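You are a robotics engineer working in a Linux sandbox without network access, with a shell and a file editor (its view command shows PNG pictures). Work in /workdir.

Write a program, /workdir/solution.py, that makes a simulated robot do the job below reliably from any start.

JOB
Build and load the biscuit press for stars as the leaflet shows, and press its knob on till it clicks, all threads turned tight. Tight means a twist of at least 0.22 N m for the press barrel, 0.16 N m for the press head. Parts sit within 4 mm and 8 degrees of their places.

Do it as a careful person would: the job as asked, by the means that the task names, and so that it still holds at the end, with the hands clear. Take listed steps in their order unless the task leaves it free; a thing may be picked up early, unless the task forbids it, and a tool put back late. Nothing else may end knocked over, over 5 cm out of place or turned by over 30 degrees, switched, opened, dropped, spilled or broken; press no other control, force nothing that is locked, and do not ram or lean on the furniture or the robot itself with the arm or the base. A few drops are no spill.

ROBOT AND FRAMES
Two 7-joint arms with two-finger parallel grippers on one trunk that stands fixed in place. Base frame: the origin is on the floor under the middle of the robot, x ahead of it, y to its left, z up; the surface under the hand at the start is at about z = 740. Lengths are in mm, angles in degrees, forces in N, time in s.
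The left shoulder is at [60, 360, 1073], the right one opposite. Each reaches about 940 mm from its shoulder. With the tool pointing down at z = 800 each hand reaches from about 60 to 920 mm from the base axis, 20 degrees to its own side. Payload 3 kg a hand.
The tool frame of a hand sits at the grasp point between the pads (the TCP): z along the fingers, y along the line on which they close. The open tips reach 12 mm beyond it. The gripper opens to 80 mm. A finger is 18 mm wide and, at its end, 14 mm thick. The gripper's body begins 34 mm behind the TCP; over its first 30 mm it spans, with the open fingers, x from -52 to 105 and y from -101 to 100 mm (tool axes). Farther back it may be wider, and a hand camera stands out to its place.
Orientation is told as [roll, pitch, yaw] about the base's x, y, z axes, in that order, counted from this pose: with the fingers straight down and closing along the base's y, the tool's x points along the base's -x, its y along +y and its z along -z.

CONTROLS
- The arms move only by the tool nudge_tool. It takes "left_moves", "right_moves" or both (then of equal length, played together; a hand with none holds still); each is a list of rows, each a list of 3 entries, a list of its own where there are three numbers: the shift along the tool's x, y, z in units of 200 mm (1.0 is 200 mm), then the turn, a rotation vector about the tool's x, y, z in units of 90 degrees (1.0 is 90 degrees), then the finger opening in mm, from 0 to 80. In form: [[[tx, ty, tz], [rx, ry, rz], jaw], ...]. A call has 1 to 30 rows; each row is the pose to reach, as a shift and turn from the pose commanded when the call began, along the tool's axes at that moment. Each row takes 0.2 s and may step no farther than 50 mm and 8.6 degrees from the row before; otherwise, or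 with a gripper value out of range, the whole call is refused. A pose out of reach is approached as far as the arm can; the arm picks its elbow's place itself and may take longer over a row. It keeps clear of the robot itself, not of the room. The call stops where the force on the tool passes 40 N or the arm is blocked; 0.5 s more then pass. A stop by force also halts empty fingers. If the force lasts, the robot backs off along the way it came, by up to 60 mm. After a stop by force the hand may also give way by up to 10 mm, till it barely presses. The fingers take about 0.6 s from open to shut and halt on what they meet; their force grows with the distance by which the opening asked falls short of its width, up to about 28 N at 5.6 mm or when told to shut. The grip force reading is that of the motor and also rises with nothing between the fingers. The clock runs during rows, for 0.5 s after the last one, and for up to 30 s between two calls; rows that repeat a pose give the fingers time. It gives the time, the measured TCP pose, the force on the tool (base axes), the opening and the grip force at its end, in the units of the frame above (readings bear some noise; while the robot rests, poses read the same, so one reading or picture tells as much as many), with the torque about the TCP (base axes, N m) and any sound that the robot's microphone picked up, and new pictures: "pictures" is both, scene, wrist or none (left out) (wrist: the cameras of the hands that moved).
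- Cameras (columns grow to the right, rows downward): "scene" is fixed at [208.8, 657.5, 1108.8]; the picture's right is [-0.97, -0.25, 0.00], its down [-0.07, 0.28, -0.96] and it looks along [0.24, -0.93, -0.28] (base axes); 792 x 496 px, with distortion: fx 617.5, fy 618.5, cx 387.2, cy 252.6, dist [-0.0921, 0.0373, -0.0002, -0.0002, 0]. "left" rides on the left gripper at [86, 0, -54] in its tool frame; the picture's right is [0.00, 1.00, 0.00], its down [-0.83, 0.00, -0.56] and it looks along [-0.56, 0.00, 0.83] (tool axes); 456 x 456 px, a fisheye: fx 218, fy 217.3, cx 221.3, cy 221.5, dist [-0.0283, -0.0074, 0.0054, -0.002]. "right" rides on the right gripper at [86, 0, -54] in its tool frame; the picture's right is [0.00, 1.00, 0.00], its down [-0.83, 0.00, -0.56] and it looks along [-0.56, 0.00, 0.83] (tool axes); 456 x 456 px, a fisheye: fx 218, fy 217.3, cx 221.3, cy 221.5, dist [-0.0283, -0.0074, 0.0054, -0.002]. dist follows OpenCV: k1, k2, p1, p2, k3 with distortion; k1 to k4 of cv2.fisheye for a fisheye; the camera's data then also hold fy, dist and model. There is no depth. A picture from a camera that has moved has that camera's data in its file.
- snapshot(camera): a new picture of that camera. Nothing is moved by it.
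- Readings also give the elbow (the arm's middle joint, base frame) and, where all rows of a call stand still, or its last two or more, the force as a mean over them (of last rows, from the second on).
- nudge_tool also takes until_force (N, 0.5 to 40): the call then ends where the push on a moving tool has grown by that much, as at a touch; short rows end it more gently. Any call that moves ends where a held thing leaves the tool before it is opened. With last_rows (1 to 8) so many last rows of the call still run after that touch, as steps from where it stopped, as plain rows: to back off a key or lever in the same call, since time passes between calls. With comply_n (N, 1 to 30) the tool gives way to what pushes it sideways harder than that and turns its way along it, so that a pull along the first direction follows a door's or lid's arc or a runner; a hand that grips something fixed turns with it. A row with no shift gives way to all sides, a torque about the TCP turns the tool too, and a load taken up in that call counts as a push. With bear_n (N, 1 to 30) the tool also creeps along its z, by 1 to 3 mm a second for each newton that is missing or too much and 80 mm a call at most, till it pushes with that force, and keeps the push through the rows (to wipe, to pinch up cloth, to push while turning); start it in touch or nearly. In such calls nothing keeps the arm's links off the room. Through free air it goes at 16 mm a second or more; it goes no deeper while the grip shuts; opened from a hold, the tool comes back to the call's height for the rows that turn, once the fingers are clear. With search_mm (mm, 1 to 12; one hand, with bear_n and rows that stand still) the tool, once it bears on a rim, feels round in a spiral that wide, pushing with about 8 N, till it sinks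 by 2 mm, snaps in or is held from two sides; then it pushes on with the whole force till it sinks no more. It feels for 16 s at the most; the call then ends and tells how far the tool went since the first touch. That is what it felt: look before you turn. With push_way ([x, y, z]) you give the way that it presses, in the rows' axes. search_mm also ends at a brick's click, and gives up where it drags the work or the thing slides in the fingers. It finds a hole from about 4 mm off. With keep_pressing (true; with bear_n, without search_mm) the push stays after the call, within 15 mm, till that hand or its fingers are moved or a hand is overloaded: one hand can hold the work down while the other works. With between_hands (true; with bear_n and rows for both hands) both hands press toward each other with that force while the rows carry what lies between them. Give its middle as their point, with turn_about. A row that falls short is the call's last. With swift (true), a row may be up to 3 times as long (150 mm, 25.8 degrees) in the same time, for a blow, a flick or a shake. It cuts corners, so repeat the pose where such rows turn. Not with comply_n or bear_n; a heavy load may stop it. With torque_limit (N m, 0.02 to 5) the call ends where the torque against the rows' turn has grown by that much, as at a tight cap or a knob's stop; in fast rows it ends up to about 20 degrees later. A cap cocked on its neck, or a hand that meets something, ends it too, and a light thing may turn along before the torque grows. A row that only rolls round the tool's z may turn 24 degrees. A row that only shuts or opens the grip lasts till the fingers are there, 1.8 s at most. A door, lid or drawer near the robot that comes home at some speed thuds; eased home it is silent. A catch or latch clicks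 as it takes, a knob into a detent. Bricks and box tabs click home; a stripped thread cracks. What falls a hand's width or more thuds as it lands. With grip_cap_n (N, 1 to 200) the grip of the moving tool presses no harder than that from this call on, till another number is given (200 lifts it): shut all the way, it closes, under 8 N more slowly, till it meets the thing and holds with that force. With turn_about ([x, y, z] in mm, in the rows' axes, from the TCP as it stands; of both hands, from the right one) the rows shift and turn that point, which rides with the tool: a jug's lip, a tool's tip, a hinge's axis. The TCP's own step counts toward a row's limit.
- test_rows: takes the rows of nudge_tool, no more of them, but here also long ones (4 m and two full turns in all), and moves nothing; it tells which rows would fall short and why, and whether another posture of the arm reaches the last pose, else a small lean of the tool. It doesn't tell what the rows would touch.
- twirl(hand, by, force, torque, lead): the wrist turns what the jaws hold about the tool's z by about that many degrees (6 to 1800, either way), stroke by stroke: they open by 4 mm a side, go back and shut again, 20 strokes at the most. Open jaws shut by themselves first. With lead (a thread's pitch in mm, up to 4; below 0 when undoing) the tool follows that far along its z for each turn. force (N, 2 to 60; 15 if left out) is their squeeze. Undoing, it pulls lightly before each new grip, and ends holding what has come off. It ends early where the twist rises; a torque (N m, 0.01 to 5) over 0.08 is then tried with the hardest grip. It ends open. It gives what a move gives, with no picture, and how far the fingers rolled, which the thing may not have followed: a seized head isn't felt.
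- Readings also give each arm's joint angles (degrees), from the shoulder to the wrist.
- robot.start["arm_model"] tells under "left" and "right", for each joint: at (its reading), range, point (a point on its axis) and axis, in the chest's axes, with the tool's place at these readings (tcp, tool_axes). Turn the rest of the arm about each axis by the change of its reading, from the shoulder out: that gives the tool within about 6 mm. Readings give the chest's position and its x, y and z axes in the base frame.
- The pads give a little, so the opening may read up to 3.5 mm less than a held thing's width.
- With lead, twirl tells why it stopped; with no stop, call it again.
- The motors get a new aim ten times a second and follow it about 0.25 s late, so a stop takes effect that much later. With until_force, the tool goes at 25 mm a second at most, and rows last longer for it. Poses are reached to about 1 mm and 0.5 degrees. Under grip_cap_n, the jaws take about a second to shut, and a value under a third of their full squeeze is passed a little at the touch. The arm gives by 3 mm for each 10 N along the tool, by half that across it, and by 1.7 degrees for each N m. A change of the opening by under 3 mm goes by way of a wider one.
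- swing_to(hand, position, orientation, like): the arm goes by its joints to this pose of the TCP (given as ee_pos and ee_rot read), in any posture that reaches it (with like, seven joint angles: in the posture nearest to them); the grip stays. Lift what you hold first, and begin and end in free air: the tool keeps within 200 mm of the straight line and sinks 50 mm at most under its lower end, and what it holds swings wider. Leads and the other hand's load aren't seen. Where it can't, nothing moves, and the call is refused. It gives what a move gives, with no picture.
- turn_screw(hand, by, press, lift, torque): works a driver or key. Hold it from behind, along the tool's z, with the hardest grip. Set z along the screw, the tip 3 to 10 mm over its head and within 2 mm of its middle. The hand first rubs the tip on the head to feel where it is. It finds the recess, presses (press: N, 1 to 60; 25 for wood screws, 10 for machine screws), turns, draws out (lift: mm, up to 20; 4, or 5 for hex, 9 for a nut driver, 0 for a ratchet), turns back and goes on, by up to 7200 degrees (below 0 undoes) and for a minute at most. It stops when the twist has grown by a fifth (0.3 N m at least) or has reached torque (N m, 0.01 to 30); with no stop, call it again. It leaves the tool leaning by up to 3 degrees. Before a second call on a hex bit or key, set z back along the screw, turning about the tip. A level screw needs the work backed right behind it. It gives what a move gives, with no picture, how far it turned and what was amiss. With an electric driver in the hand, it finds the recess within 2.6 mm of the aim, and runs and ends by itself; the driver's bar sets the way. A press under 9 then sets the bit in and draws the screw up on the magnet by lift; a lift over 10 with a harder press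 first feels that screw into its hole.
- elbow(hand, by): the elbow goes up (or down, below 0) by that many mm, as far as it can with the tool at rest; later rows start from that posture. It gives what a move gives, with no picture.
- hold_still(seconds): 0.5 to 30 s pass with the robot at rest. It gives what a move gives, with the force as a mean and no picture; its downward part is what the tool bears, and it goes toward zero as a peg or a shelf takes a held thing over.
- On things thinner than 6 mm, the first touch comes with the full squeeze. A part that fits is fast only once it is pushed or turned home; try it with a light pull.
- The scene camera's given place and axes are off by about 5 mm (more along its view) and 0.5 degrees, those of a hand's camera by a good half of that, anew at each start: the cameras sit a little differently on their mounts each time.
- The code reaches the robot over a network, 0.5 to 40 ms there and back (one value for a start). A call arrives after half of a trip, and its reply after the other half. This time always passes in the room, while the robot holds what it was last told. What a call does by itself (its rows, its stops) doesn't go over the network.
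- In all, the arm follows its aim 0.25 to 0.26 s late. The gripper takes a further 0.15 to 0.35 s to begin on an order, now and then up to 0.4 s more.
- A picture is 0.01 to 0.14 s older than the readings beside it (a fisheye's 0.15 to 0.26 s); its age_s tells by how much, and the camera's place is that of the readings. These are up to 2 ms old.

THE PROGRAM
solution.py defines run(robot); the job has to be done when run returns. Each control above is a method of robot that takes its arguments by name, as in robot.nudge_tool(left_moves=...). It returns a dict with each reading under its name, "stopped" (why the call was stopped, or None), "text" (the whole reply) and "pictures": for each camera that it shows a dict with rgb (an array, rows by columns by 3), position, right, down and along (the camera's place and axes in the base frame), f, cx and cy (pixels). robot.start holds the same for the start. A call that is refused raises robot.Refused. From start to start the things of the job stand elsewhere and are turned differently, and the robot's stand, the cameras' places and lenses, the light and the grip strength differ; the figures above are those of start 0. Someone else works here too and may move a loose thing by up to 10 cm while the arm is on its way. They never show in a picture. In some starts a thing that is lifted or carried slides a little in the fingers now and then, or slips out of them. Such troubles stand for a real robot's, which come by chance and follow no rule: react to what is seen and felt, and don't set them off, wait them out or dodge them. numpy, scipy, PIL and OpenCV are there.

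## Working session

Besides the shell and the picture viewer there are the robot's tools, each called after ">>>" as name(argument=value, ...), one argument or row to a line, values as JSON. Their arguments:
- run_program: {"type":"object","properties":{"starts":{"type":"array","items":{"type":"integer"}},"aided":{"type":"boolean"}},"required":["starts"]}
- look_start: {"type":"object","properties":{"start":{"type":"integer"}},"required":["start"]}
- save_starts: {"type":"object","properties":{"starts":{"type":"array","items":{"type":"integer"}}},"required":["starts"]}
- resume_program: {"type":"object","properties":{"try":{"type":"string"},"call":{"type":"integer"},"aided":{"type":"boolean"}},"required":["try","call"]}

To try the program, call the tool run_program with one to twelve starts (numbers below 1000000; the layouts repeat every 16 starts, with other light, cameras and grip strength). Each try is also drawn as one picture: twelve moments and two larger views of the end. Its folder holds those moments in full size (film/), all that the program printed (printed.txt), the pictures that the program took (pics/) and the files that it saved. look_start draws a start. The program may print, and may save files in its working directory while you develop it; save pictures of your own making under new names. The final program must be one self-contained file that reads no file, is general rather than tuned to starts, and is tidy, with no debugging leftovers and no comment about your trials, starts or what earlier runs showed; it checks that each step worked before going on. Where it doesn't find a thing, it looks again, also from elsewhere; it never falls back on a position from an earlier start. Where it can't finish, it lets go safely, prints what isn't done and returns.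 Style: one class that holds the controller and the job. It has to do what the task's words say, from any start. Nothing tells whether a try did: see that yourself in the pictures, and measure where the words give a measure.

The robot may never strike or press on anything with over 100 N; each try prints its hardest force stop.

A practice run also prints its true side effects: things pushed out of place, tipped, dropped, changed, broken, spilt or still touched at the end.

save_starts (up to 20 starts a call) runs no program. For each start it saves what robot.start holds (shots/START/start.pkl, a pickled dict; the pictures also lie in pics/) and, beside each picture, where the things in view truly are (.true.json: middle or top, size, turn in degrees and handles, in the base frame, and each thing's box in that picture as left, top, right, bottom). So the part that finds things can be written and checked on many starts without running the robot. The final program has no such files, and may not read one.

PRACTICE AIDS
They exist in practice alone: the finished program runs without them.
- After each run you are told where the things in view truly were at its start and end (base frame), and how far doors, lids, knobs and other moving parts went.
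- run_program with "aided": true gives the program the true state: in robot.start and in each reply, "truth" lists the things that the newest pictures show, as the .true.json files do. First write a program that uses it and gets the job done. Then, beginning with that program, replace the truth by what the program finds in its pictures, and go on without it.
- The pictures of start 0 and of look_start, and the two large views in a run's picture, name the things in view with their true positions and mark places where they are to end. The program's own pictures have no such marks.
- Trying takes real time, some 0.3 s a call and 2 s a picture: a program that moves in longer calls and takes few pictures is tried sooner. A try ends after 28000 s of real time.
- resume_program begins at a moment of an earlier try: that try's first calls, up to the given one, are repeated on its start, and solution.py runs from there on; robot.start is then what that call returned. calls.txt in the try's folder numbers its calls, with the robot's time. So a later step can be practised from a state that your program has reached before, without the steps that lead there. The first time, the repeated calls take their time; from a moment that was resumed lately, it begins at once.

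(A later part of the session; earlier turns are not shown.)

```bash
cd /workdir; cat src/40_look.py src/50_grip.py
```

```text
    # ------------------------------------------------------------ looking

    def survey(self):
        """Views of the whole table from above."""
        views = []
        for hand, side in HANDS.items():
            self.park(self.other(hand))
            for x, y in ((430, 330), (660, 330), (660, 90), (430, 90)):
                self.travel(hand, [x, y * side, 1000 + 50 * bool(self.held[hand] or self.base == 'body')], TOOL_DOWN)
                views.append(self.look(hand))
        return views

    def bearing(self, hand, point):
        """The azimuth of a point as seen from a shoulder."""
        return np.degrees(np.arctan2(point[1] - 360 * HANDS[hand], point[0] - 60))

    def look_at(self, hand, point, offset, swivel=0, tilt=0, part=None):
        """A view with the point at about an offset in tool axes.

        It is taken from the nearest pose that is clear and in reach, and from which little of a part is hidden.
        """
        self.park(self.other(hand))
        solids, home, poses = self.obstacles(hand), 180 + self.bearing(hand, point), []
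        for more, lean, back in product((0, 30, -30, 60, -60, 100, -100), (0, -20, 20, -35), (0, 30, 60, 100, 150)):
            axes = self.aim(home - HANDS[hand] * (swivel + more), tilt + lean)
            position = point - axes @ (offset + back * UP)
            hidden = self.hidden_share(part, position + axes @ CAMERA) if part else 0
            poses.append((abs(more) + 2.5 * abs(lean) + back + 400 * max(hidden - 0.1, 0), position, axes))
        for _, *pose in sorted(poses, key=lambda entry: entry[0]):
            if self.roomy(hand, pose, solids):
                self.travel(hand, *pose)
                return self.look(hand)
        raise LookupError(f'the {hand} hand has no place to look from')

    def hidden_share(self, part, eye):
        """How much of a part the other parts hide from a camera."""
        rays = np.linspace(self.surface_points(self.solids(part), 25), eye, 16)[2:]
        return (self.distance(self.rivals(self.base if self.on_axis(part) else part.name), rays) < 3).any(0).mean()

    def close_views(self, hand, part, height=55):
        """Two views of a part, from its left and its right."""
        top = np.array([*part.centre[:2], 2 * part.centre[2] - self.lowest(part)])
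        return [self.look_at(hand, top, (25, side, height), part=part) for side in (-45, 45)]

    def shows(self, view, part):
        """How well a view bears out a part's pose."""
        return self.fit([part], [view], 1, 1, reaches=(3, 2))[0].match

    def note(self, part):
        """Remember where a part is. What is on the press goes with its foot, unless that has fallen over."""
        fallen = part.name == self.base and part.axis[2] < 0.9
        self.upset |= fallen
        for name in set(self.together(part.name)) - {part.name}:
            if fallen:
                del self.parts[name]
            else:
                self.parts[name].centre[:2] += (part.centre - self.parts[part.name].centre)[:2]
        if part.name == 'barrel':
            part.axis = part.axis * np.copysign(1, part.axis @ self.barrel_way(part))
        self.parts[part.name] = part
        self.lost.pop(part.name, None)
        return part

    def barrel_way(self, barrel):
        """Roughly where the barrel's top points. Its ends look alike, but only the top takes the head.

        It lies as it lay before, or with its foot towards the place from which it has toppled.
        """
        board = min(self.boards, key=lambda board: self.distance([board], barrel.centre), default=[barrel.centre])
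        before = self.lost.get('barrel') or self.parts.get('barrel') or self.part('barrel', board[0])
        level = [1, 1, abs(barrel.axis[2]) > 0.8]
        return (before.axis + (barrel.centre - before.centre) / 150) * level

    def press_stands(self):
        return self.base in self.parts and self.base not in self.lost and self.parts[self.base].axis[2] >= 0.9

    def guides(self):
        """The parts by which the press is seen, the best first."""
        parts = [self.parts[name] for name in ('head', self.base) if name in self.together(self.base)]
        return [self.standing(part.name, part.centre, self.lowest(part)) for part in parts]

    def sight_press(self, views):
        """Correct the press's place by some views, a flat one only across its ray. Returns whether they show it."""
        for guide in self.guides():
            seen = self.fit([guide], views, (3, 3, 0.01), 0.01, reaches=(5, 4, 3, 2, 2))[0]
            print('       sight', seen.name, seen.centre - guide.centre, round(seen.match, 2))  # dev
            if seen.match > 0.17:
                ray = self.unit(seen.centre - views[0].eye)
                place = seen.centre - max(1 - 3 * ray[2] ** 2, 0) * ((seen.centre - guide.centre) @ ray) * ray
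                self.note(self.standing(self.base, place, self.ground(place)))
                return True
        return False

    def nearest_hand(self, point, at_work='right'):
        return at_work if point[1] * HANDS[at_work] > -50 else self.other(at_work)

    def locate(self, name, hand=None):
        """Find a part by two close views: where it was last seen, else from higher up, else anywhere on the table."""
        misses = int(name in self.lost)
        if misses:
            self.parts[name] = self.standing(name, self.lost[name].centre, TABLE)
        for tries in range(7):
            if name not in self.parts or misses == 2:
                found, misses = self.seek(name, self.survey()), 0
                if not found:
                    continue
                self.note(found)
            old = self.parts[name]
            views = self.close_views(hand or self.nearest_hand(old.centre), old, 150 if misses else 55)
            part = self.seek(name, views, old.centre)
            if part:
                self.note(part)
                steady = min(self.shows(view, part) for view in views) > 0.5 * part.match
                if not misses and np.linalg.norm(part.centre - old.centre) < (30 if steady else 3 * (tries > 1)):
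                    self.check_neighbours(name, views)
                    return part, views
            misses = 0 if part else misses + 1
        raise RuntimeError(f'the {name} is nowhere to be seen')

    def check_neighbours(self, name, views):
        """Look for the other things in sight again if they aren't where they were."""
        inside = set(self.together(self.base)) - {self.base}
        for other in [part for part in self.parts.values() if part.name not in inside | {name}]:
            seeing = [view for view in self.nearest_views(views, other.centre, 4)
                      if np.linalg.norm(view.eye - other.centre) < 400]
            if len(seeing) > 1 and self.fit([other], seeing, 3, 3, reaches=(4, 3, 2))[0].match < 0.2:
                found = self.search(other.name, seeing, other.centre)
                if found and found.match > 0.35:
                    self.note(found)

    def seek(self, name, views, near=None):
        """Search for a part, which may lie where another was that it has pushed away."""
        part = self.search(name, views, near)
        if not part:
            self.check_neighbours(name, views)
        return part or self.search(name, views, near)

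    def take_stock(self):
        """Map the room, find the parts, and learn from the coloured ones how the cameras sit on their mounts."""
        views = self.survey()
        self.map_room(views)
        self.find_all(views)
        for hand, side in HANDS.items():
            for _ in range(3):
                mark = min(self.marks(), key=lambda part: np.linalg.norm(part.centre[:2] - [500, 150 * side]))
                close = [self.look_at(hand, mark.centre, *way) for way in MOUNT_VIEWS]
                marks = self.fit(self.marks(), views + close, 10, 5, reaches=(8, 6, 4, 3, 2, 2), mounts=True)
                self.parts.update((part.name, part) for part in marks)
                if min(self.shows(view, self.parts[mark.name]) for view in close) > 0.3:
                    views += close
                    break
                self.locate(mark.name, hand)
        self.find_all(views[:8], [part.name for part in marks])

    def marks(self):
        """The coloured parts, whose outlines are the sharpest."""
        return [part for name, part in self.parts.items() if not {'pale', 'dark'} & set(SHAPES[name].hues)]

    def find_all(self, views, known=()):
        for name in SHAPES:
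            found = name != 'body' and name not in known and self.search(name, views)
            if found:
                self.note(found)

    # ------------------------------------------------------------ planning grips

    def gripped(self, name, height, depth, slant):
        """A part in tool axes, as it sits in a grip."""
        axis = self.turn([0, -slant, 0]) @ -UP
        return self.part(name, depth * UP + (self.length(name) / 2 - height) * axis, axis)

    def grip_width(self, load):
        """The widest piece of a part that lies between the pads."""
        pads = np.array(list(product((-8, 0, 8), [0], (-8, 0, 11))))
        heights = (pads - self.along(load, 0)) @ load.axis
        return 2 * max((radius for radius, bottom, top, _ in SHAPES[load.name].pieces
                        if bottom < heights.max() and top > heights.min()), default=0)

    def holding(self, load, part, azimuth):
        """The pose at which a load, given in tool axes, is where a part is; for one azimuth or many."""
        upright = self.turn(self.swing(TOOL_DOWN @ load.axis, UP)) @ TOOL_DOWN
        axes = self.turn(self.swing(UP, part.axis)) @ self.turn(np.multiply.outer(np.add(azimuth, 180), UP)) @ upright
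        return part.centre - axes @ load.centre, axes

    def carrying(self, hand, part, azimuth):
        """The pose at which what a hand now holds is where a part is."""
        return self.holding(self.held[hand], part, azimuth)

    def best_hold(self, hand, load, part, width, solids, above=40, azimuths=range(0, 360, 10)):
        """The best pose to hold a part in, with room to come and go, and its cost."""
        positions, axes = self.holding(load, part, azimuths)
        ways = np.array([positions + offset for offset in (0, -22 * axes[..., 2], -50 * axes[..., 2], above * UP)])
        margins = self.margins(hand, ways, axes).min(0) * (positions[:, 2] - 200 * axes[:, 2, 2] > TABLE + 50)
        home = self.aim(180 + self.bearing(hand, part.centre), 0)
        costs = np.maximum(35 - margins, 0) + 0.03 * self.angle(axes[..., 1], home[:, 1])
        best = Record(cost=np.inf)
        for index in np.argsort(costs):
            way = [(position, axes[index]) for position in ways[:, index]]
            if margins[index] > 10 and costs[index] < best.cost and self.clearance(hand, way[:1], width, solids) > 0.5:
                gaps = self.gaps(hand, way, width, solids)
                cost = costs[index] + 40 * np.exp(-gaps / 6).sum()
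                if gaps.min() > 0.5 and cost < best.cost:
                    best = Record(cost=cost, hand=hand, load=load, part=part, width=width, azimuth=azimuths[index])
        return best

    def plan_pick(self, part, onward, near_hand):
        """The best grip on a part from which the hand can go on; onward(hand, load) gives the cost of that."""
        shape, best = SHAPES[part.name], Record(cost=np.inf)
        ends = [part] + [self.part(part.name, part.centre, -part.axis)] * ('dough' in part.name)
        slants = (0, 180) if 'disc' in part.name else range(-165, 181, 15)
        options = [(8 * rank + 0.2 * abs(slant - shape.slant) + max(-45 - slant, 0) + 5 * (hand != near_hand),
                    hand, self.gripped(part.name, *grip, slant), end)
                   for (rank, grip), slant, hand, end in product(enumerate(shape.grips), slants, HANDS, ends)
                   if abs(self.angle(end.axis, UP) - abs(slant)) < 62]
        for cost, hand, load, end in sorted(options, key=lambda option: option[0]):
            if cost >= best.cost:
                break
            solids = self.obstacles(hand, parked=True)
            widths = [min(self.grip_width(load) + room, OPEN) for room in (22, 12)]
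            hold = min((self.best_hold(hand, load, end, width, solids) for width in widths), key=COST)
            if cost + hold.cost < best.cost:
                hold.cost += cost + onward(hand, load)
                best = min(best, hold, key=COST)
        return best

    def in_press(self, name, height):
        """A part on the press's axis, with its foot at a height over the press's."""
        base = self.parts[self.base]
        return self.standing(name, base.centre, self.ground(base.centre) + height)

    def plan_insert(self, hand, load):
        """The best hold for lowering a load into the press, which takes a grip high enough on it."""
        seat = SEATS[load.name]
        if seat.inner and -self.along(load, 0) @ load.axis < (seat.mouth - seat.entered) / 2:
            return Record(cost=np.inf)
        return self.best_hold(hand, load, self.in_press(load.name, seat.entered + 0.5), self.grip_width(load) + 12,
                              self.obstacles(hand, load.name, True), seat.mouth - seat.entered + 28)

    def ground(self, place):
        """The height of what lies under a place."""
        return BOARD if self.distance(self.room, np.array([*place[:2], BOARD - 2])) < 0 else TABLE

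    def free_places(self, name, near):
        """Places on the bare table with room round them, the best first."""
        places = GRID[::5, ::5].reshape(-1, 2)
        places = places[((places > self.table[0] + 70) & (places < self.table[1] - 70)).all(1)]
        points = np.c_[places, np.full(len(places), TABLE + 8)]
        room = np.minimum(self.distance(self.rivals(name), points) - 15, self.distance(self.room[1:], points))
        cost = np.linalg.norm(places - near[:2], axis=1) - 3 * np.minimum(room, 70)
        return [places[index] for index in np.argsort(cost) if room[index] > 40]

    def plan_rest(self, hand, load, away=None):
        """Where and how to set a load down: upright if it can be, in reach of both hands, and away from a part."""
        solids = self.obstacles(hand, load.name, True)
        places = [place for place in self.free_places(load.name, MIDDLE)
                  if not away or np.linalg.norm(place - away.centre[:2]) > 190]
        for tilt in SHAPES[load.name].tilts:
            for place in places[:12:4]:
                parts = [part for part in self.resting(load.name, place) if abs(self.angle(part.axis, UP) - tilt) < 1]
                for part in parts[::max(len(parts) // 4, 1)]:
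                    part.centre += 4 * UP
                    hold = self.best_hold(hand, load, part, self.grip_width(load) + 12, solids)
                    if hold.cost < np.inf:
                        hold.cost += 2 * tilt
                        return hold
        return Record(cost=np.inf)

    # ------------------------------------------------------------ handling

    def last_look(self, hand, part, views):
        """Correct a part's pose by one more view. A part that is found at the same place again needn't show in it."""
        view = self.look(hand)
        play, lean = ((3, 3, 0.01), 0.01) if part.axis[2] == 1 else (3, 3)
        seen = self.fit([part], [*views, view], play, lean, reaches=(5, 3, 2, 2))[0]
        if self.shows(view, seen) > 0.15:
            return seen
        if any(np.linalg.norm(part.centre - place) < 4 for place in self.doubted):
            return part
        self.doubted.append(part.centre.copy())
        raise LookupError(f'the {part.name} is no longer where it was')

    def grasp(self, hold, views=(), look=True):
        """Come in along the fingers, with a last look on the way, and shut them on a part."""
        hand, load, part = hold.hand, hold.load, hold.part
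        position, axes = self.holding(load, part, hold.azimuth)
        self.jaws[hand] = hold.width
        self.travel(hand, position - 50 * axes[:, 2], axes)
        if look:
            part = self.last_look(hand, part, views)
        axes = self.turn(self.swing(hold.part.axis, part.axis)) @ axes
        position = part.centre - axes @ load.centre
        self.settle(hand, position - 50 * axes[:, 2], axes, 1.5)
        if self.move(hand, position - 2 * axes[:, 2], axes, 5, until_force=5):
            self.awkward[hand].append((position, axes))
            raise LookupError(f'the fingers met something on the way to the {part.name}')
        self.settle(hand, position, axes)
        position, axes = self.pose(hand)
        self.set_jaws(hand, SHUT)
        if not -4 < self.reading(hand, 'width') - self.grip_width(load) < 2:
            raise LookupError(f'the fingers did not get hold of the {part.name}')
        found = self.relative(part, position, axes)
        return self.part(part.name, found.centre * [1, 0, 1], found.axis * [1, 0, 1])

    def steady(self, part):
        """A part that is seen to stand upright on a level support does so exactly."""
        foot = self.lowest(part)
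        supports = [self.ground(part.centre)] + [DISC_RACK] * ('disc' in part.name)
        level = min(supports, key=lambda height: abs(height - foot))
        axis = part.axis * (np.sign(part.axis[2]) if self.two_ended(part.name) else 1)
        if self.angle(axis, UP) < 7 and abs(self.along(self.part(part.name, part.centre), 0)[2] - level) < 3:
            return self.standing(part.name, part.centre, level)
        return part

    def lift(self, hold, views=()):
        """Grasp a part and raise it clear of what it rests on."""
        self.park(self.other(hold.hand))
        self.held[hold.hand] = self.grasp(hold, views)
        del self.parts[hold.part.name]
        self.shift(hold.hand, 30 * UP, 10)

    def check_load(self, hand):
        """Take a view and follow the load if it has slid between the pads: a little any way, or far downwards."""
        view, load, fits = self.look(hand), self.held[hand], []
        down = self.unit(-view.axes[2] * [1, 0, 1])
        slides = [*product(np.arange(-7.5, 8, 2.5), repeat=2), *product((-2.5, 0, 2.5), np.arange(10, 23, 2.5))]
        for aside, sunk in slides:
            guess = self.part(load.name, load.centre + np.cross([0, aside, 0], down) + sunk * down, load.axis)
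            seen = self.fit([self.moved(guess, view.position, view.axes)], [view.load], (0.6, 0.4, 0.6), 0.5,
                            view.axes, (4, 3, 2))[0]
            slid = self.relative(seen, view.position, view.axes)
            fits.append((seen.match - 0.03 * min(np.linalg.norm(slid.centre - load.centre), 4), slid))
        score, slid = max(fits, key=lambda fit: fit[0])
        print('       slid', slid.centre - load.centre, round(score, 2))  # dev
        if score > 0.19:
            self.held[hand] = self.part(load.name, slid.centre, load.axis)
        return view

    def lower(self, hand, part, azimuth, force=3):
        """Lower the load towards where a part is until it touches. Returns the height of its foot."""
        self.move(hand, *self.carrying(hand, part, azimuth), 1.5, until_force=force)
        return self.along(self.load(hand), 0)[2]

    def release(self, hand):
        """Open the fingers a little and draw them back."""
        if self.held[hand]:
            self.parts[self.held[hand].name] = self.steady(self.load(hand))
        self.held[hand] = None
        if self.jaws[hand] == SHUT:
            self.set_jaws(hand, min(self.reading(hand, 'width') + 13, OPEN))
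        if self.shift(hand, -50 * self.pose(hand)[1][:, 2], 10, may_block=True):
            self.shift(hand, 50 * UP, 10)

    def set_down(self, hand, hold=None):
        """Set the load down on a free place; if it cannot be made to stand there, just as it is."""
        hold, load = hold or self.plan_rest(hand, self.held[hand]), self.load(hand)
        if hold.cost < np.inf:
            position, axes = self.carrying(hand, hold.part, hold.azimuth)
            self.travel(hand, position + 35 * UP, axes)
            self.check_load(hand)
            position, axes = self.carrying(hand, hold.part, hold.azimuth)
            self.settle(hand, position + 25 * UP, axes, 1)
        else:
            position, axes = self.pose(hand)
            self.travel(hand, position + [*self.free_places(load.name, load.centre)[0] - load.centre[:2], 30], axes)
        self.shift(hand, (TABLE - 8 - self.lowest(self.load(hand))) * UP, 1.75, until_force=3)
        self.release(hand)

    def hand_over(self, giver):
        """Pass a part that is held by its foot's side to the other hand, top first. Returns that hand."""
        taker, load = self.other(giver), self.held[giver]
        part = self.part(load.name, MEETING_PLACE, [0, HANDS[taker], 0])
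        hold = self.best_hold(giver, load, part, OPEN, self.obstacles(giver, load.name), 0)
        if hold.cost < np.inf:
            self.travel(giver, *self.holding(load, part, hold.azimuth))
            self.check_load(giver)
            load = self.gripped(load.name, *SHAPES[load.name].grips[0], 0)
            hold = self.best_hold(taker, load, self.load(giver), OPEN, self.obstacles(taker), 0)
        if hold.cost == np.inf:
            raise LookupError(f'the {load.name} cannot be passed on')
        self.held[taker], self.held[giver] = self.grasp(hold, look=False), None
        self.release(giver)
        self.park(giver)
        return taker

    def insert(self, hand):
        """Lower the load into its seat. If it lands on the rim, look again and feel for the opening in a ring."""
        name, seat = self.held[hand].name, SEATS[self.held[hand].name]
        rings = [[radius * self.level(azimuth) for azimuth in range(0, 360, step)]
                 for radius, step in ((0, 360), (1.1, 60), (2.2, 30))]
        for offsets in (rings[0], rings[0] + rings[1], rings[2]):
            hold = self.hover(hand)
            floor = self.ground(hold.part.centre)
            self.travel(hand, *self.carrying(hand, self.in_press(name, seat.mouth + 28), hold.azimuth))
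            if self.lower(hand, self.in_press(name, seat.mouth + 5), hold.azimuth) > floor + seat.mouth + 10:
                raise LookupError(f'the {name} hangs lower than it seems to')
            if self.base == 'ring':
                self.gauge(hand, hold, floor + seat.mouth)
            landed = floor + seat.mouth + 2
            for place in hold.part.centre + offsets:
                self.settle(hand, *self.carrying(hand, self.standing(name, place, landed + 2), hold.azimuth), 0.3)
                landed = self.lower(hand, self.standing(name, place, floor + seat.rest - 4), hold.azimuth)
                tips_on_rim = seat.inner and self.pose(hand)[0][2] - FINGERTIP < floor + seat.mouth + 1.6
                if landed < floor + seat.entered or tips_on_rim:
                    return
                self.shift(hand, 3 * UP)
            self.shift(hand, (floor + seat.mouth + 25 - landed) * UP, 10)
        raise LookupError(f'the {name} does not go in')

    def gauge(self, hand, hold, rim):
        """Land the load on the press's rim to feel how low it hangs, which a picture alone leaves in doubt."""
        name, view = hold.part.name, self.last_view[hand]
        place = hold.part.centre + 8 * self.pose(hand)[1][:, 1]
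        self.move(hand, *self.carrying(hand, self.standing(name, place, rim + 6), hold.azimuth), 5)
        error = rim - self.lower(hand, self.standing(name, place, rim - 7), hold.azimuth)
        print('       gauge %.1f' % error)  # dev
        if abs(error) < 6:
            seen = self.moved(self.held[hand], view.position, view.axes)
            ray = self.along(seen, 0) - view.eye
            seen.centre += error * ray / ray[2]
            seen = self.fit([seen], [view.load], (0.7, 0.7, 0.01), 0.01, reaches=(4, 3, 2))[0]
            self.held[hand] = self.relative(seen, view.position, view.axes)
        self.shift(hand, 4 * UP)

    def hover(self, hand):
        """Hold the load beside the press's mouth and see where both are. Returns the hold for putting it in."""
        name, seat = self.held[hand].name, SEATS[self.held[hand].name]
        for _ in range(3):
            hold = self.plan_insert(hand, self.held[hand])
            if hold.cost == np.inf or not self.press_stands():
                break
            over_mouth = self.carrying(hand, self.in_press(name, seat.mouth + 28), hold.azimuth)
            self.travel(hand, *self.vantage(hand, *over_mouth))
            if self.sight_press([self.check_load(hand)]):
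                hold.part = self.in_press(name, seat.rest)
                return hold
            self.note(self.steady(self.locate(self.base, hand)[0]))
        raise LookupError(f'the {name} cannot be lined up with the press')

    def vantage(self, hand, position, axes):
        """The nearest pose to a given one from which the camera sees the press past the load."""
        view, load, guide, ranked = self.last_view[hand], self.held[hand], self.guides()[0], []
        free = self.free_pixels(view, self.reading(hand, 'width'))
        free = free * self.mask(view, self.solids(self.moved(load, view.position, view.axes)))
        for radius, azimuth, rise in product((40, 70, 100, 140), range(0, 360, 30), (0, 40)):
            place = position + radius * self.level(azimuth) + rise * UP
            points = self.outline(guide, place + axes @ view.axes.T @ (view.eye - view.position), 4)[0]
            pixels = self.project(view, view.position + (points - place) @ axes @ view.axes.T)
            aside = np.abs(pixels.mean(0) - np.array(free.shape) / 2)
            ranked.append((radius + rise + 600 * (1 - self.sample(free, pixels).mean()) + aside @ [0.6, 0.2], place))
        solids = self.obstacles(hand)
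        for _, place in sorted(ranked, key=lambda entry: entry[0]):
            if self.roomy(hand, (place, axes), solids):
                return place, axes
        return position, axes
```

```bash
cd /workdir; cat src/30_arm.py src/60_screw.py
```

```text
    # ------------------------------------------------------------ the arms' shape and reach

    def body_solids(self):
        """The hand without its fingers, in tool axes."""
        return [self.box([-19, -101, -60], [19, 101, -34]), self.box([-28, -101, -105], [28, 101, -60]),
                self.box([-52, -17, -84], [-28, 17, -44]), self.box([-30, 0, -150], [30, 90, -105]),
                self.box([-15, -14, -14], [15, 14, 14], self.turn([0, 50, 0]), [88, 0, -67]),
                self.box([-32, -9, -6], [32, 9, 6], self.turn([0, -23, 0]), [52, 0, -84])]

    @staticmethod
    def surface_points(solids, spacing):
        points = []
        for centre, frame, size, _ in solids:
            half = size if len(size) == 3 else size[[0, 0, 1]]
            grid = np.array(list(product(*(np.linspace(-1, 1, int(2 * h / spacing) + 2) for h in half))))
            grid = grid[np.abs(grid).max(1) == 1]
            if len(size) == 2:
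                grid[:, :2] *= (np.abs(grid[:, :2]).max(1) / np.maximum(np.hypot(*grid[:, :2].T), 1e-9))[:, None]
            points.append(centre + grid * half @ frame.T)
        return np.concatenate(points)

    def posture(self, hand, position, axes):
        """Elbow, wrist and the least margin to a joint's end (about in degrees) with the elbow up."""
        mirror = np.array([1, -HANDS[hand], 1])
        shoulder, tool = np.array([60, -360, 1073]), axes * mirror[:, None] * mirror
        flange = position * mirror - 207 * tool[..., 2]
        crank = self.unit(shoulder + 300 * UP - flange)
        for _ in range(5):
            wrist = flange + 88 * crank
            span = np.linalg.norm(wrist - shoulder, axis=-1, keepdims=True)
            way = (wrist - shoulder) / span
            hinge = self.unit(np.cross(UP, way))
            foot = np.clip((327 ** 2 - 393 ** 2 + span ** 2) / (2 * span), -327, 327)
            elbow = shoulder + foot * way + np.sqrt(327 ** 2 - foot ** 2) * np.cross(way, hinge)
            forearm = self.unit(wrist - elbow)
            forearm = self.unit(forearm + 0.215 * np.cross(hinge, forearm))
            pivot = self.unit(np.cross(forearm, tool[..., 2]))
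            crank = np.cross(pivot, tool[..., 2])
        bend = self.angle(forearm, tool[..., 2])
        spin = np.degrees(np.arctan2(-np.sum(crank * tool[..., 1], -1), np.sum(crank * tool[..., 0], -1)))
        margin = np.min([164 - self.angle(hinge, pivot), 164 - np.abs((spin + 225) % 360 - 180), 170 - bend,
                         2 * (bend - 8), 716 - span[..., 0], span[..., 0] - 230], 0)
        return elbow * mirror, wrist * mirror, margin

    def limbs(self, hand, position, axes):
        """Balls (centres, radii) that fill the arm from the hand to the elbow."""
        elbow, wrist, _ = self.posture(hand, position, axes)
        flange = position - np.outer([150, 180, 210, 240], axes[:, 2])
        return np.concatenate([flange, np.linspace(wrist, elbow, 8)]), np.array([50] * 4 + [62] * 6 + [85, 105])

    def obstacles(self, hand, but=None, parked=False):
        """The room, the trunk, the parts but one, and the other arm as it is now or as it will be when parked."""
        other, parts = self.other(hand), [part for part in self.parts.values() if part.name != but]
        if self.held[other] and not parked:
            parts.append(self.load(other))
        pose, width = ((PARKED[other], TOOL_DOWN), OPEN) if parked else (self.pose(other), self.reading(other, 'width'))
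        things = [solid for part in parts for solid in self.solids(part)]
        return self.room + self.trunk + things + self.arm_solids(other, *pose, width)

    def arm_solids(self, hand, position, axes, width):
        centres, radii = self.limbs(hand, position, axes)
        balls = [(centre, np.eye(3), np.full(3, radius), radius) for centre, radius in zip(centres, radii)]
        return balls + self.placed(self.body_solids() + self.finger_solids(width), position, axes)

    def gaps(self, hand, poses, width, solids, load=None):
        """The least gap between each solid and the arm, with its load, over some poses."""
        shape = [self.body_points, self.surface_points(self.finger_solids(width), 7)]
        shape = np.concatenate(shape + ([self.surface_points(self.solids(load), 10)] if load else []))
        least = np.full(len(solids), np.inf)
        for position, axes in poses:
            centres, radii = self.limbs(hand, position, axes)
            points = position + shape @ axes.T
            for index, solid in enumerate(solids):
                gap = self.distance([solid], np.r_[centres, [position - 60 * axes[:, 2]]]) - np.r_[radii, 200]
                near = self.distance([solid], points).min() if gap[-1] < 40 else gap[-1]
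                least[index] = min(least[index], gap[:-1].min(), near)
        return least

    def clearance(self, hand, poses, width, solids, load=None):
        return self.gaps(hand, poses, width, solids, load).min()

    def margins(self, hand, positions, axes):
        """How easily an arm takes some poses; each earlier failure near a pose counts against it."""
        margin = self.posture(hand, positions, axes)[2]
        for failed in self.awkward[hand]:
            margin = np.where(self.apart((positions, axes), failed) < 100, np.minimum(margin, 35) - 22, margin)
        return margin

    def margin(self, hand, poses):
        return self.margins(hand, *map(np.array, zip(*poses))).min()

    def roomy(self, hand, pose, solids):
        """Whether a hand reaches a pose easily and has room there, as it is now and with its fingers apart."""
        gaps = (self.clearance(hand, [pose], width, solids, self.held[hand]) for width in (self.width(hand), 60))
        return self.margin(hand, [pose]) > 12 and all(gap > 20 for gap in gaps)

    def apart(self, one, other):
        """The distance between two poses, a degree counting as 4 mm."""
        return np.linalg.norm(one[0] - other[0], axis=-1) + 4 * self.angle(one[1].swapaxes(-1, -2), other[1].T).max(-1)

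    # ------------------------------------------------------------ moving

    @staticmethod
    def other(hand):
        return 'left' if hand == 'right' else 'right'

    def reading(self, hand, what):
        return np.array(self.state[f'{hand}_{what}'], float)

    def pose(self, hand):
        axes = Rotation.from_euler('xyz', self.reading(hand, 'ee_rot'), degrees=True).as_matrix()
        return self.reading(hand, 'ee_pos'), axes @ TOOL_DOWN

    def width(self, hand):
        """The opening that the fingers have or are about to have."""
        return max(float(self.reading(hand, 'width')), self.jaws[hand])

    def load(self, hand):
        """Where a hand's load is now."""
        return self.moved(self.held[hand], *self.pose(hand))

    def line(self, start, end, step=40.0, long_way=False):
        """Poses from one pose to another, with the fingers' tilt and their spin changing evenly."""
        tilts = [self.swing(-UP, axes[:, 2]) for _, axes in (start, end)]
        flat = [self.turn(-tilt) @ axes for tilt, (_, axes) in zip(tilts, (start, end))]
        spin = Rotation.from_matrix(flat[1] @ flat[0].T).as_rotvec(degrees=True)[2]
        spin -= long_way * np.copysign(360, spin)
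        turning = abs(spin) + np.linalg.norm(tilts[1] - tilts[0])
        count = 1 + int(max(np.linalg.norm(end[0] - start[0]) / step, turning / 8))
        return [(start[0] + (end[0] - start[0]) * t,
                 self.turn(tilts[0] + (tilts[1] - tilts[0]) * t) @ self.turn(spin * t * UP) @ flat[0])
                for t in np.arange(1, count + 1) / count]

    def rows(self, hand, poses):
        """Poses as the rows that nudge_tool takes."""
        position, axes = self.pose(hand)
        return {hand + '_moves': [[(axes.T @ (p - position) / 200).tolist(),
                                   (Rotation.from_matrix(axes.T @ a).as_rotvec(degrees=True) / 90).tolist(),
                                   float(self.jaws[hand])] for p, a in poses]}

    def nudge(self, hand, poses, may_block=False, **options):
        """Play some poses. Returns whether they were ended early for a reason that was allowed for."""
        for first in range(0, len(poses), 20):
            batch = poses[first:first + 20]
            if first:
                batch = self.line(self.pose(hand), batch[0]) + batch[1:]
            self.state = self.robot.nudge_tool(**self.rows(hand, batch), **options)
            if self.held[hand] and (self.reading(hand, 'width') < 4 or 'left the tool' in str(self.state['stopped'])):
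                name = self.held[hand].name
                self.lost[name], self.held[hand] = self.load(hand), None
                raise LookupError(f'the {name} slipped out of the fingers')
            stopped = self.state['stopped']
            if stopped:
                if 'blocked' in stopped:
                    self.raise_elbow(hand)
                if options.keys() & {'until_force', 'torque_limit'} or may_block and 'blocked' in stopped:
                    return True
                self.awkward[hand].append(batch[-1])
                raise LookupError(f'the {hand} arm was {stopped}')
        return False

    def move(self, hand, position, axes=None, step=40.0, **options):
        start = self.pose(hand)
        return self.nudge(hand, self.line(start, (position, start[1] if axes is None else axes), step), **options)

    def shift(self, hand, offset, step=40.0, **options):
        return self.move(hand, self.pose(hand)[0] + offset, None, step, **options)

    def settle(self, hand, position, axes, within=0.4):
        """Close in on a pose until the readings agree with it."""
        for _ in range(5):
            now = self.pose(hand)
            if np.linalg.norm(now[0] - position) < within and self.angle(now[1].T, axes.T).max() < 0.5:
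                return
            self.move(hand, now[0] + 0.85 * (position - now[0]), axes, 15)
        self.check_arrival(hand, (position, axes), 9)

    def check_arrival(self, hand, goal, within):
        if self.apart(self.pose(hand), goal) > within:
            self.awkward[hand].append(goal)
            raise LookupError(f'the {hand} arm fell short')

    def set_jaws(self, hand, opening):
        self.jaws[hand] = opening
        self.nudge(hand, [self.pose(hand)] * 2)

    def route(self, hand, goal):
        """Poses that lead to a goal by the lowest way that is clear of everything and easy on the wrist."""
        start, load = self.pose(hand), self.held[hand]
        clearance = partial(self.clearance, hand, width=self.width(hand), solids=self.obstacles(hand), load=load)
        enough_gap = 30 if load else 20
        enough_margin = 30 if self.angle(start[1][:, 2], goal[1][:, 2]) > 40 else 5
        ways = []
        for height in np.arange(min(start[0][2], goal[0][2], 1100), 1110, 25):
            rise, fall = ((np.maximum(place, [-np.inf, -np.inf, height]), axes) for place, axes in (start, goal))
            via = (rise[0] + fall[0]) / 2, self.turn(self.swing(start[1][:, 2], -UP)) @ start[1]
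            across = [first + self.line(then, fall, long_way=long_way)
                      for first, then in (([], rise), (self.line(rise, via), via)) for long_way in (False, True)]
            across = max(across, key=lambda poses: min(self.margin(hand, poses), 30) - 0.2 * len(poses))
            lack = max(enough_margin - self.margin(hand, across), 0)
            lack += 3 * max(enough_gap - clearance(across[:-1] or across), 0)
            ways.append((lack, self.line(start, rise, 30) + across + self.line(fall, goal, 12)))
            if not lack:
                break
        least = min(clearance([start]), max(clearance([goal]), 0), 4) - 2
        for _, poses in sorted(ways, key=lambda way: way[0]):
            if clearance(poses) >= least:
                return poses
        self.awkward[hand].append(goal)
        raise LookupError(f'the {hand} arm has no clear way')

    def travel(self, hand, position, axes):
        """Go to a pose through free air, and mind the elbow on the way, the more often the nearer it is to a wall."""
        goal = np.array(position, float), axes
        for _ in range(2):
            poses, blocked = self.route(hand, goal), False
            while poses and not blocked:
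                count = 4 if self.distance(self.room, self.reading(hand, 'elbow')) < 175 else 12
                batch, poses = poses[:count], poses[count:]
                blocked = self.nudge(hand, self.line(self.pose(hand), batch[0]) + batch[1:], may_block=True)
                self.raise_elbow(hand)
            if self.apart(self.pose(hand), goal) < 25:
                break
        self.check_arrival(hand, goal, 25)

    def raise_elbow(self, hand):
        """Bring the elbow back to the top of its swing if it has sagged, or strayed towards a wall."""
        elbow, top = self.reading(hand, 'elbow'), self.posture(hand, *self.pose(hand))[0]
        if top[2] - elbow[2] > 25 or self.distance(self.room, elbow) < min(self.distance(self.room, top) - 12, 150):
            self.state = self.robot.elbow(hand=hand, by=max(float(top[2] - elbow[2]), 30))

    def park(self, hand):
        if self.apart(self.pose(hand), (PARKED[hand], TOOL_DOWN)) > 30:
            self.travel(hand, PARKED[hand], TOOL_DOWN)

    def look(self, hand):
        """A view from a hand's camera. What the hand holds is masked; view.load is a view without that mask."""
        self.nudge(hand, [self.pose(hand)], pictures='wrist')
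        view = self.read_picture(hand, self.state['pictures'][hand], *self.pose(hand), self.reading(hand, 'width'))
        other = self.other(hand)
        if np.linalg.norm(self.pose(other)[0] - view.position) < 200:
            solids = self.body_solids() + self.finger_solids(self.reading(other, 'width'))
            view.free = view.free * self.mask(view, self.placed(solids, *self.pose(other)))
        if self.held[hand]:
            view.load = Record(**vars(view))
            view.free = view.free * self.mask(view, self.solids(self.load(hand)))
        self.last_view[hand] = view
        return view

    # ------------------------------------------------------------ screwing

    def sweep(self, load, part, solids):
        """The widest range of azimuths through which the right hand can turn a part."""
        first, best = None, (0, 0)
        for azimuth in np.arange(20, 380, 5) + self.bearing('right', part.centre):
            pose = self.holding(load, part, azimuth)
            free = self.margin('right', [pose]) > 18 and self.clearance('right', [pose], OPEN, solids) > 2
            first = (azimuth if first is None else first) if free else None
            if free and azimuth - first > best[1] - best[0]:
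                best = first, azimuth
        spare = max(best[1] - best[0] - 130, 0) / 2
        return best[0] + spare, best[1] - spare

    def plan_brace(self, body, height, solids):
        """A level grip of the left hand round the press."""
        holds = (self.best_hold('left', self.gripped('body', height, 4, slant), body, OPEN, solids, 0, (-85, -75))
                 for slant in (88, 75))
        return min(holds, key=COST)

    def workplace(self):
        """The nearest place where the press can stand while one hand holds it and the other turns its head."""
        here = self.parts[self.base].centre
        solids = self.room + [solid for name in ('knob', 'cross disc', 'bar disc') if name in self.parts
                              for solid in self.solids(self.parts[name])]
        roomy = self.distance(self.rivals(self.base) + self.room[1:], np.array([*here[:2], TABLE + 8])) > 40
        for place in [here[:2]] * int(roomy) + self.free_places(self.base, here)[:150]:
            body = self.standing('body', place, TABLE)
            brace = self.plan_brace(body, 82, solids)
            if brace.cost < 25:
                arm = self.arm_solids('left', *self.holding(brace.load, body, brace.azimuth), 50)
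                head = self.standing('head', place, TABLE + SEATS['head'].home)
                low, high = self.sweep(self.turning_grip('head'), head, solids + arm)
                if high - low >= 60:
                    return body
        raise RuntimeError('there is no room to work on the press')

    def plan_in_air(self, place):
        """How the left hand holds the ring, as low over a place as it can, and the right hand's range there."""
        solids = self.obstacles('left', parked=True)
        for height in (70, 100, 130, 160):
            brace = self.plan_brace(self.standing('body', place, TABLE + height), 12, solids)
            if brace.cost < 25:
                arm = self.arm_solids('left', *self.holding(brace.load, brace.part, brace.azimuth), OPEN)
                low, high = self.sweep(self.held['right'], brace.part, self.obstacles('right', parked=True) + arm)
                if high - low >= 30:
                    return brace, (low, high)
        raise LookupError('the hands cannot both get at the press')

    def turning_grip(self, name):
        """The right hand's grip for screwing; the head is taken at a slant, past the piston's rod."""
        return self.gripped(name, *SHAPES[name].grips[0], 43 * (name == 'head'))

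    def azimuth(self, near):
        """The right hand's azimuth, told in the turn nearest to another."""
        across = self.pose('right')[1][:, 1]
        return near + (np.degrees(np.arctan2(across[1], across[0])) + 270 - near) % 360 - 180

    def twist(self):
        """The clockwise twist between the hands: the lesser of what the two wrists feel."""
        return min(-side * self.reading(hand, 'moment')[2] for hand, side in HANDS.items())

    def stroke(self, part, start, end, step, **options):
        """Turn what the right hand grips along the thread. Returns how far it went."""
        position, axes = self.pose('right')
        poses = []
        for angle in np.linspace(0, start - end, int(np.ceil((start - end) / step)) + 1)[1:]:
            spin = self.turn(-angle * UP)
            poses.append((part.centre + spin @ (position - part.centre) - PITCH * angle / 360 * UP, spin @ axes))
        self.nudge('right', poses, **options)
        return start - self.azimuth(end)

    def regrip(self, load, part, azimuth):
        """Open the right hand, take it round the part to an azimuth and shut it again."""
        carried, self.held['right'] = self.held['right'], None
        self.set_jaws('right', OPEN)
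        start = self.azimuth(azimuth - 90)
        azimuths = np.linspace(start, azimuth, int(abs(azimuth - start) / 7) + 2)
        way = list(zip(*self.holding(load, part, azimuths)))
        self.nudge('right', self.line(self.pose('right'), way[0]) + way[1:])
        self.settle('right', *way[-1], 0.6)
        self.set_jaws('right', SHUT)
        self.held['right'] = carried and load
        if not -4 < self.reading('right', 'width') - self.grip_width(load) < 2:
            raise LookupError(f'the fingers lost the {part.name}')

    def take_to_turn(self, part):
        """Grip a part of the press with the right hand at the start of a stroke. Returns the strokes' range."""
        load = self.turning_grip(part.name)
        low, high = self.sweep(load, part, self.obstacles('right'))
        if high - low < 30:
            raise LookupError(f'there is no room to turn the {part.name}')
        gripped = self.grasp(Record(hand='right', load=load, part=part, width=OPEN, azimuth=high))
        part.centre[:2] = self.moved(gripped, *self.pose('right')).centre[:2]
        return low, high

    def run_down(self, barrel):
        """Screw the barrel into the ring, which the table holds still while the hand presses on it."""
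        low, high = self.take_to_turn(barrel)
        turned, home = 0, self.in_press('barrel', SEATS['barrel'].home).centre[2]
        while turned < 760:
            if turned:
                self.regrip(self.turning_grip('barrel'), barrel, high)
            self.bear(10)
            start = self.pose('right')[0]
            angle = self.stroke(barrel, high, low, 8)
            self.shift('right', (start - self.pose('right')[0]) * [1, 1, 0])
            turned += max(angle, 20)
            barrel.centre[2] = max(barrel.centre[2] - PITCH * angle / 360, home)

    def bear(self, force):
        """Lower the right hand until it presses down with a force."""
        for _ in range(5):
            missing = force - self.reading('right', 'contact_force')[2]
            if missing < 1.5:
                break
            self.shift('right', -min(0.4 * missing, 3) * UP)

    def tighten(self, part, twist, low, high, push, seated):
        """Turn a part with the right hand, against the left, until it is tight. Returns how far it turned.

        Long strokes end where the twist rises; from there it goes on by small steps.
        """
        turned, steps, firm = 0, 12 * seated, 0
        for _ in range(120):
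            if self.azimuth((low + high) / 2) < low + 4:
                self.regrip(self.turning_grip(part.name), part, high)
                self.bear(push)
            now = self.azimuth((low + high) / 2)
            if steps or self.twist() > 0.12:
                angle, steps = self.stroke(part, now, now - 1.5, 1), max(steps - 1, 0)
                firm += self.twist() >= 0.8 * twist
                if self.twist() >= twist or firm == 5:
                    return turned + angle
            else:
                angle = self.stroke(part, now, low, 4, torque_limit=0.14)
                steps = 8 * bool(self.state['stopped'])
            turned += angle
            part.centre[2] -= PITCH * angle / 360
            if turned > 1000:
                break
        raise LookupError(f'the {part.name} does not get tight')
```

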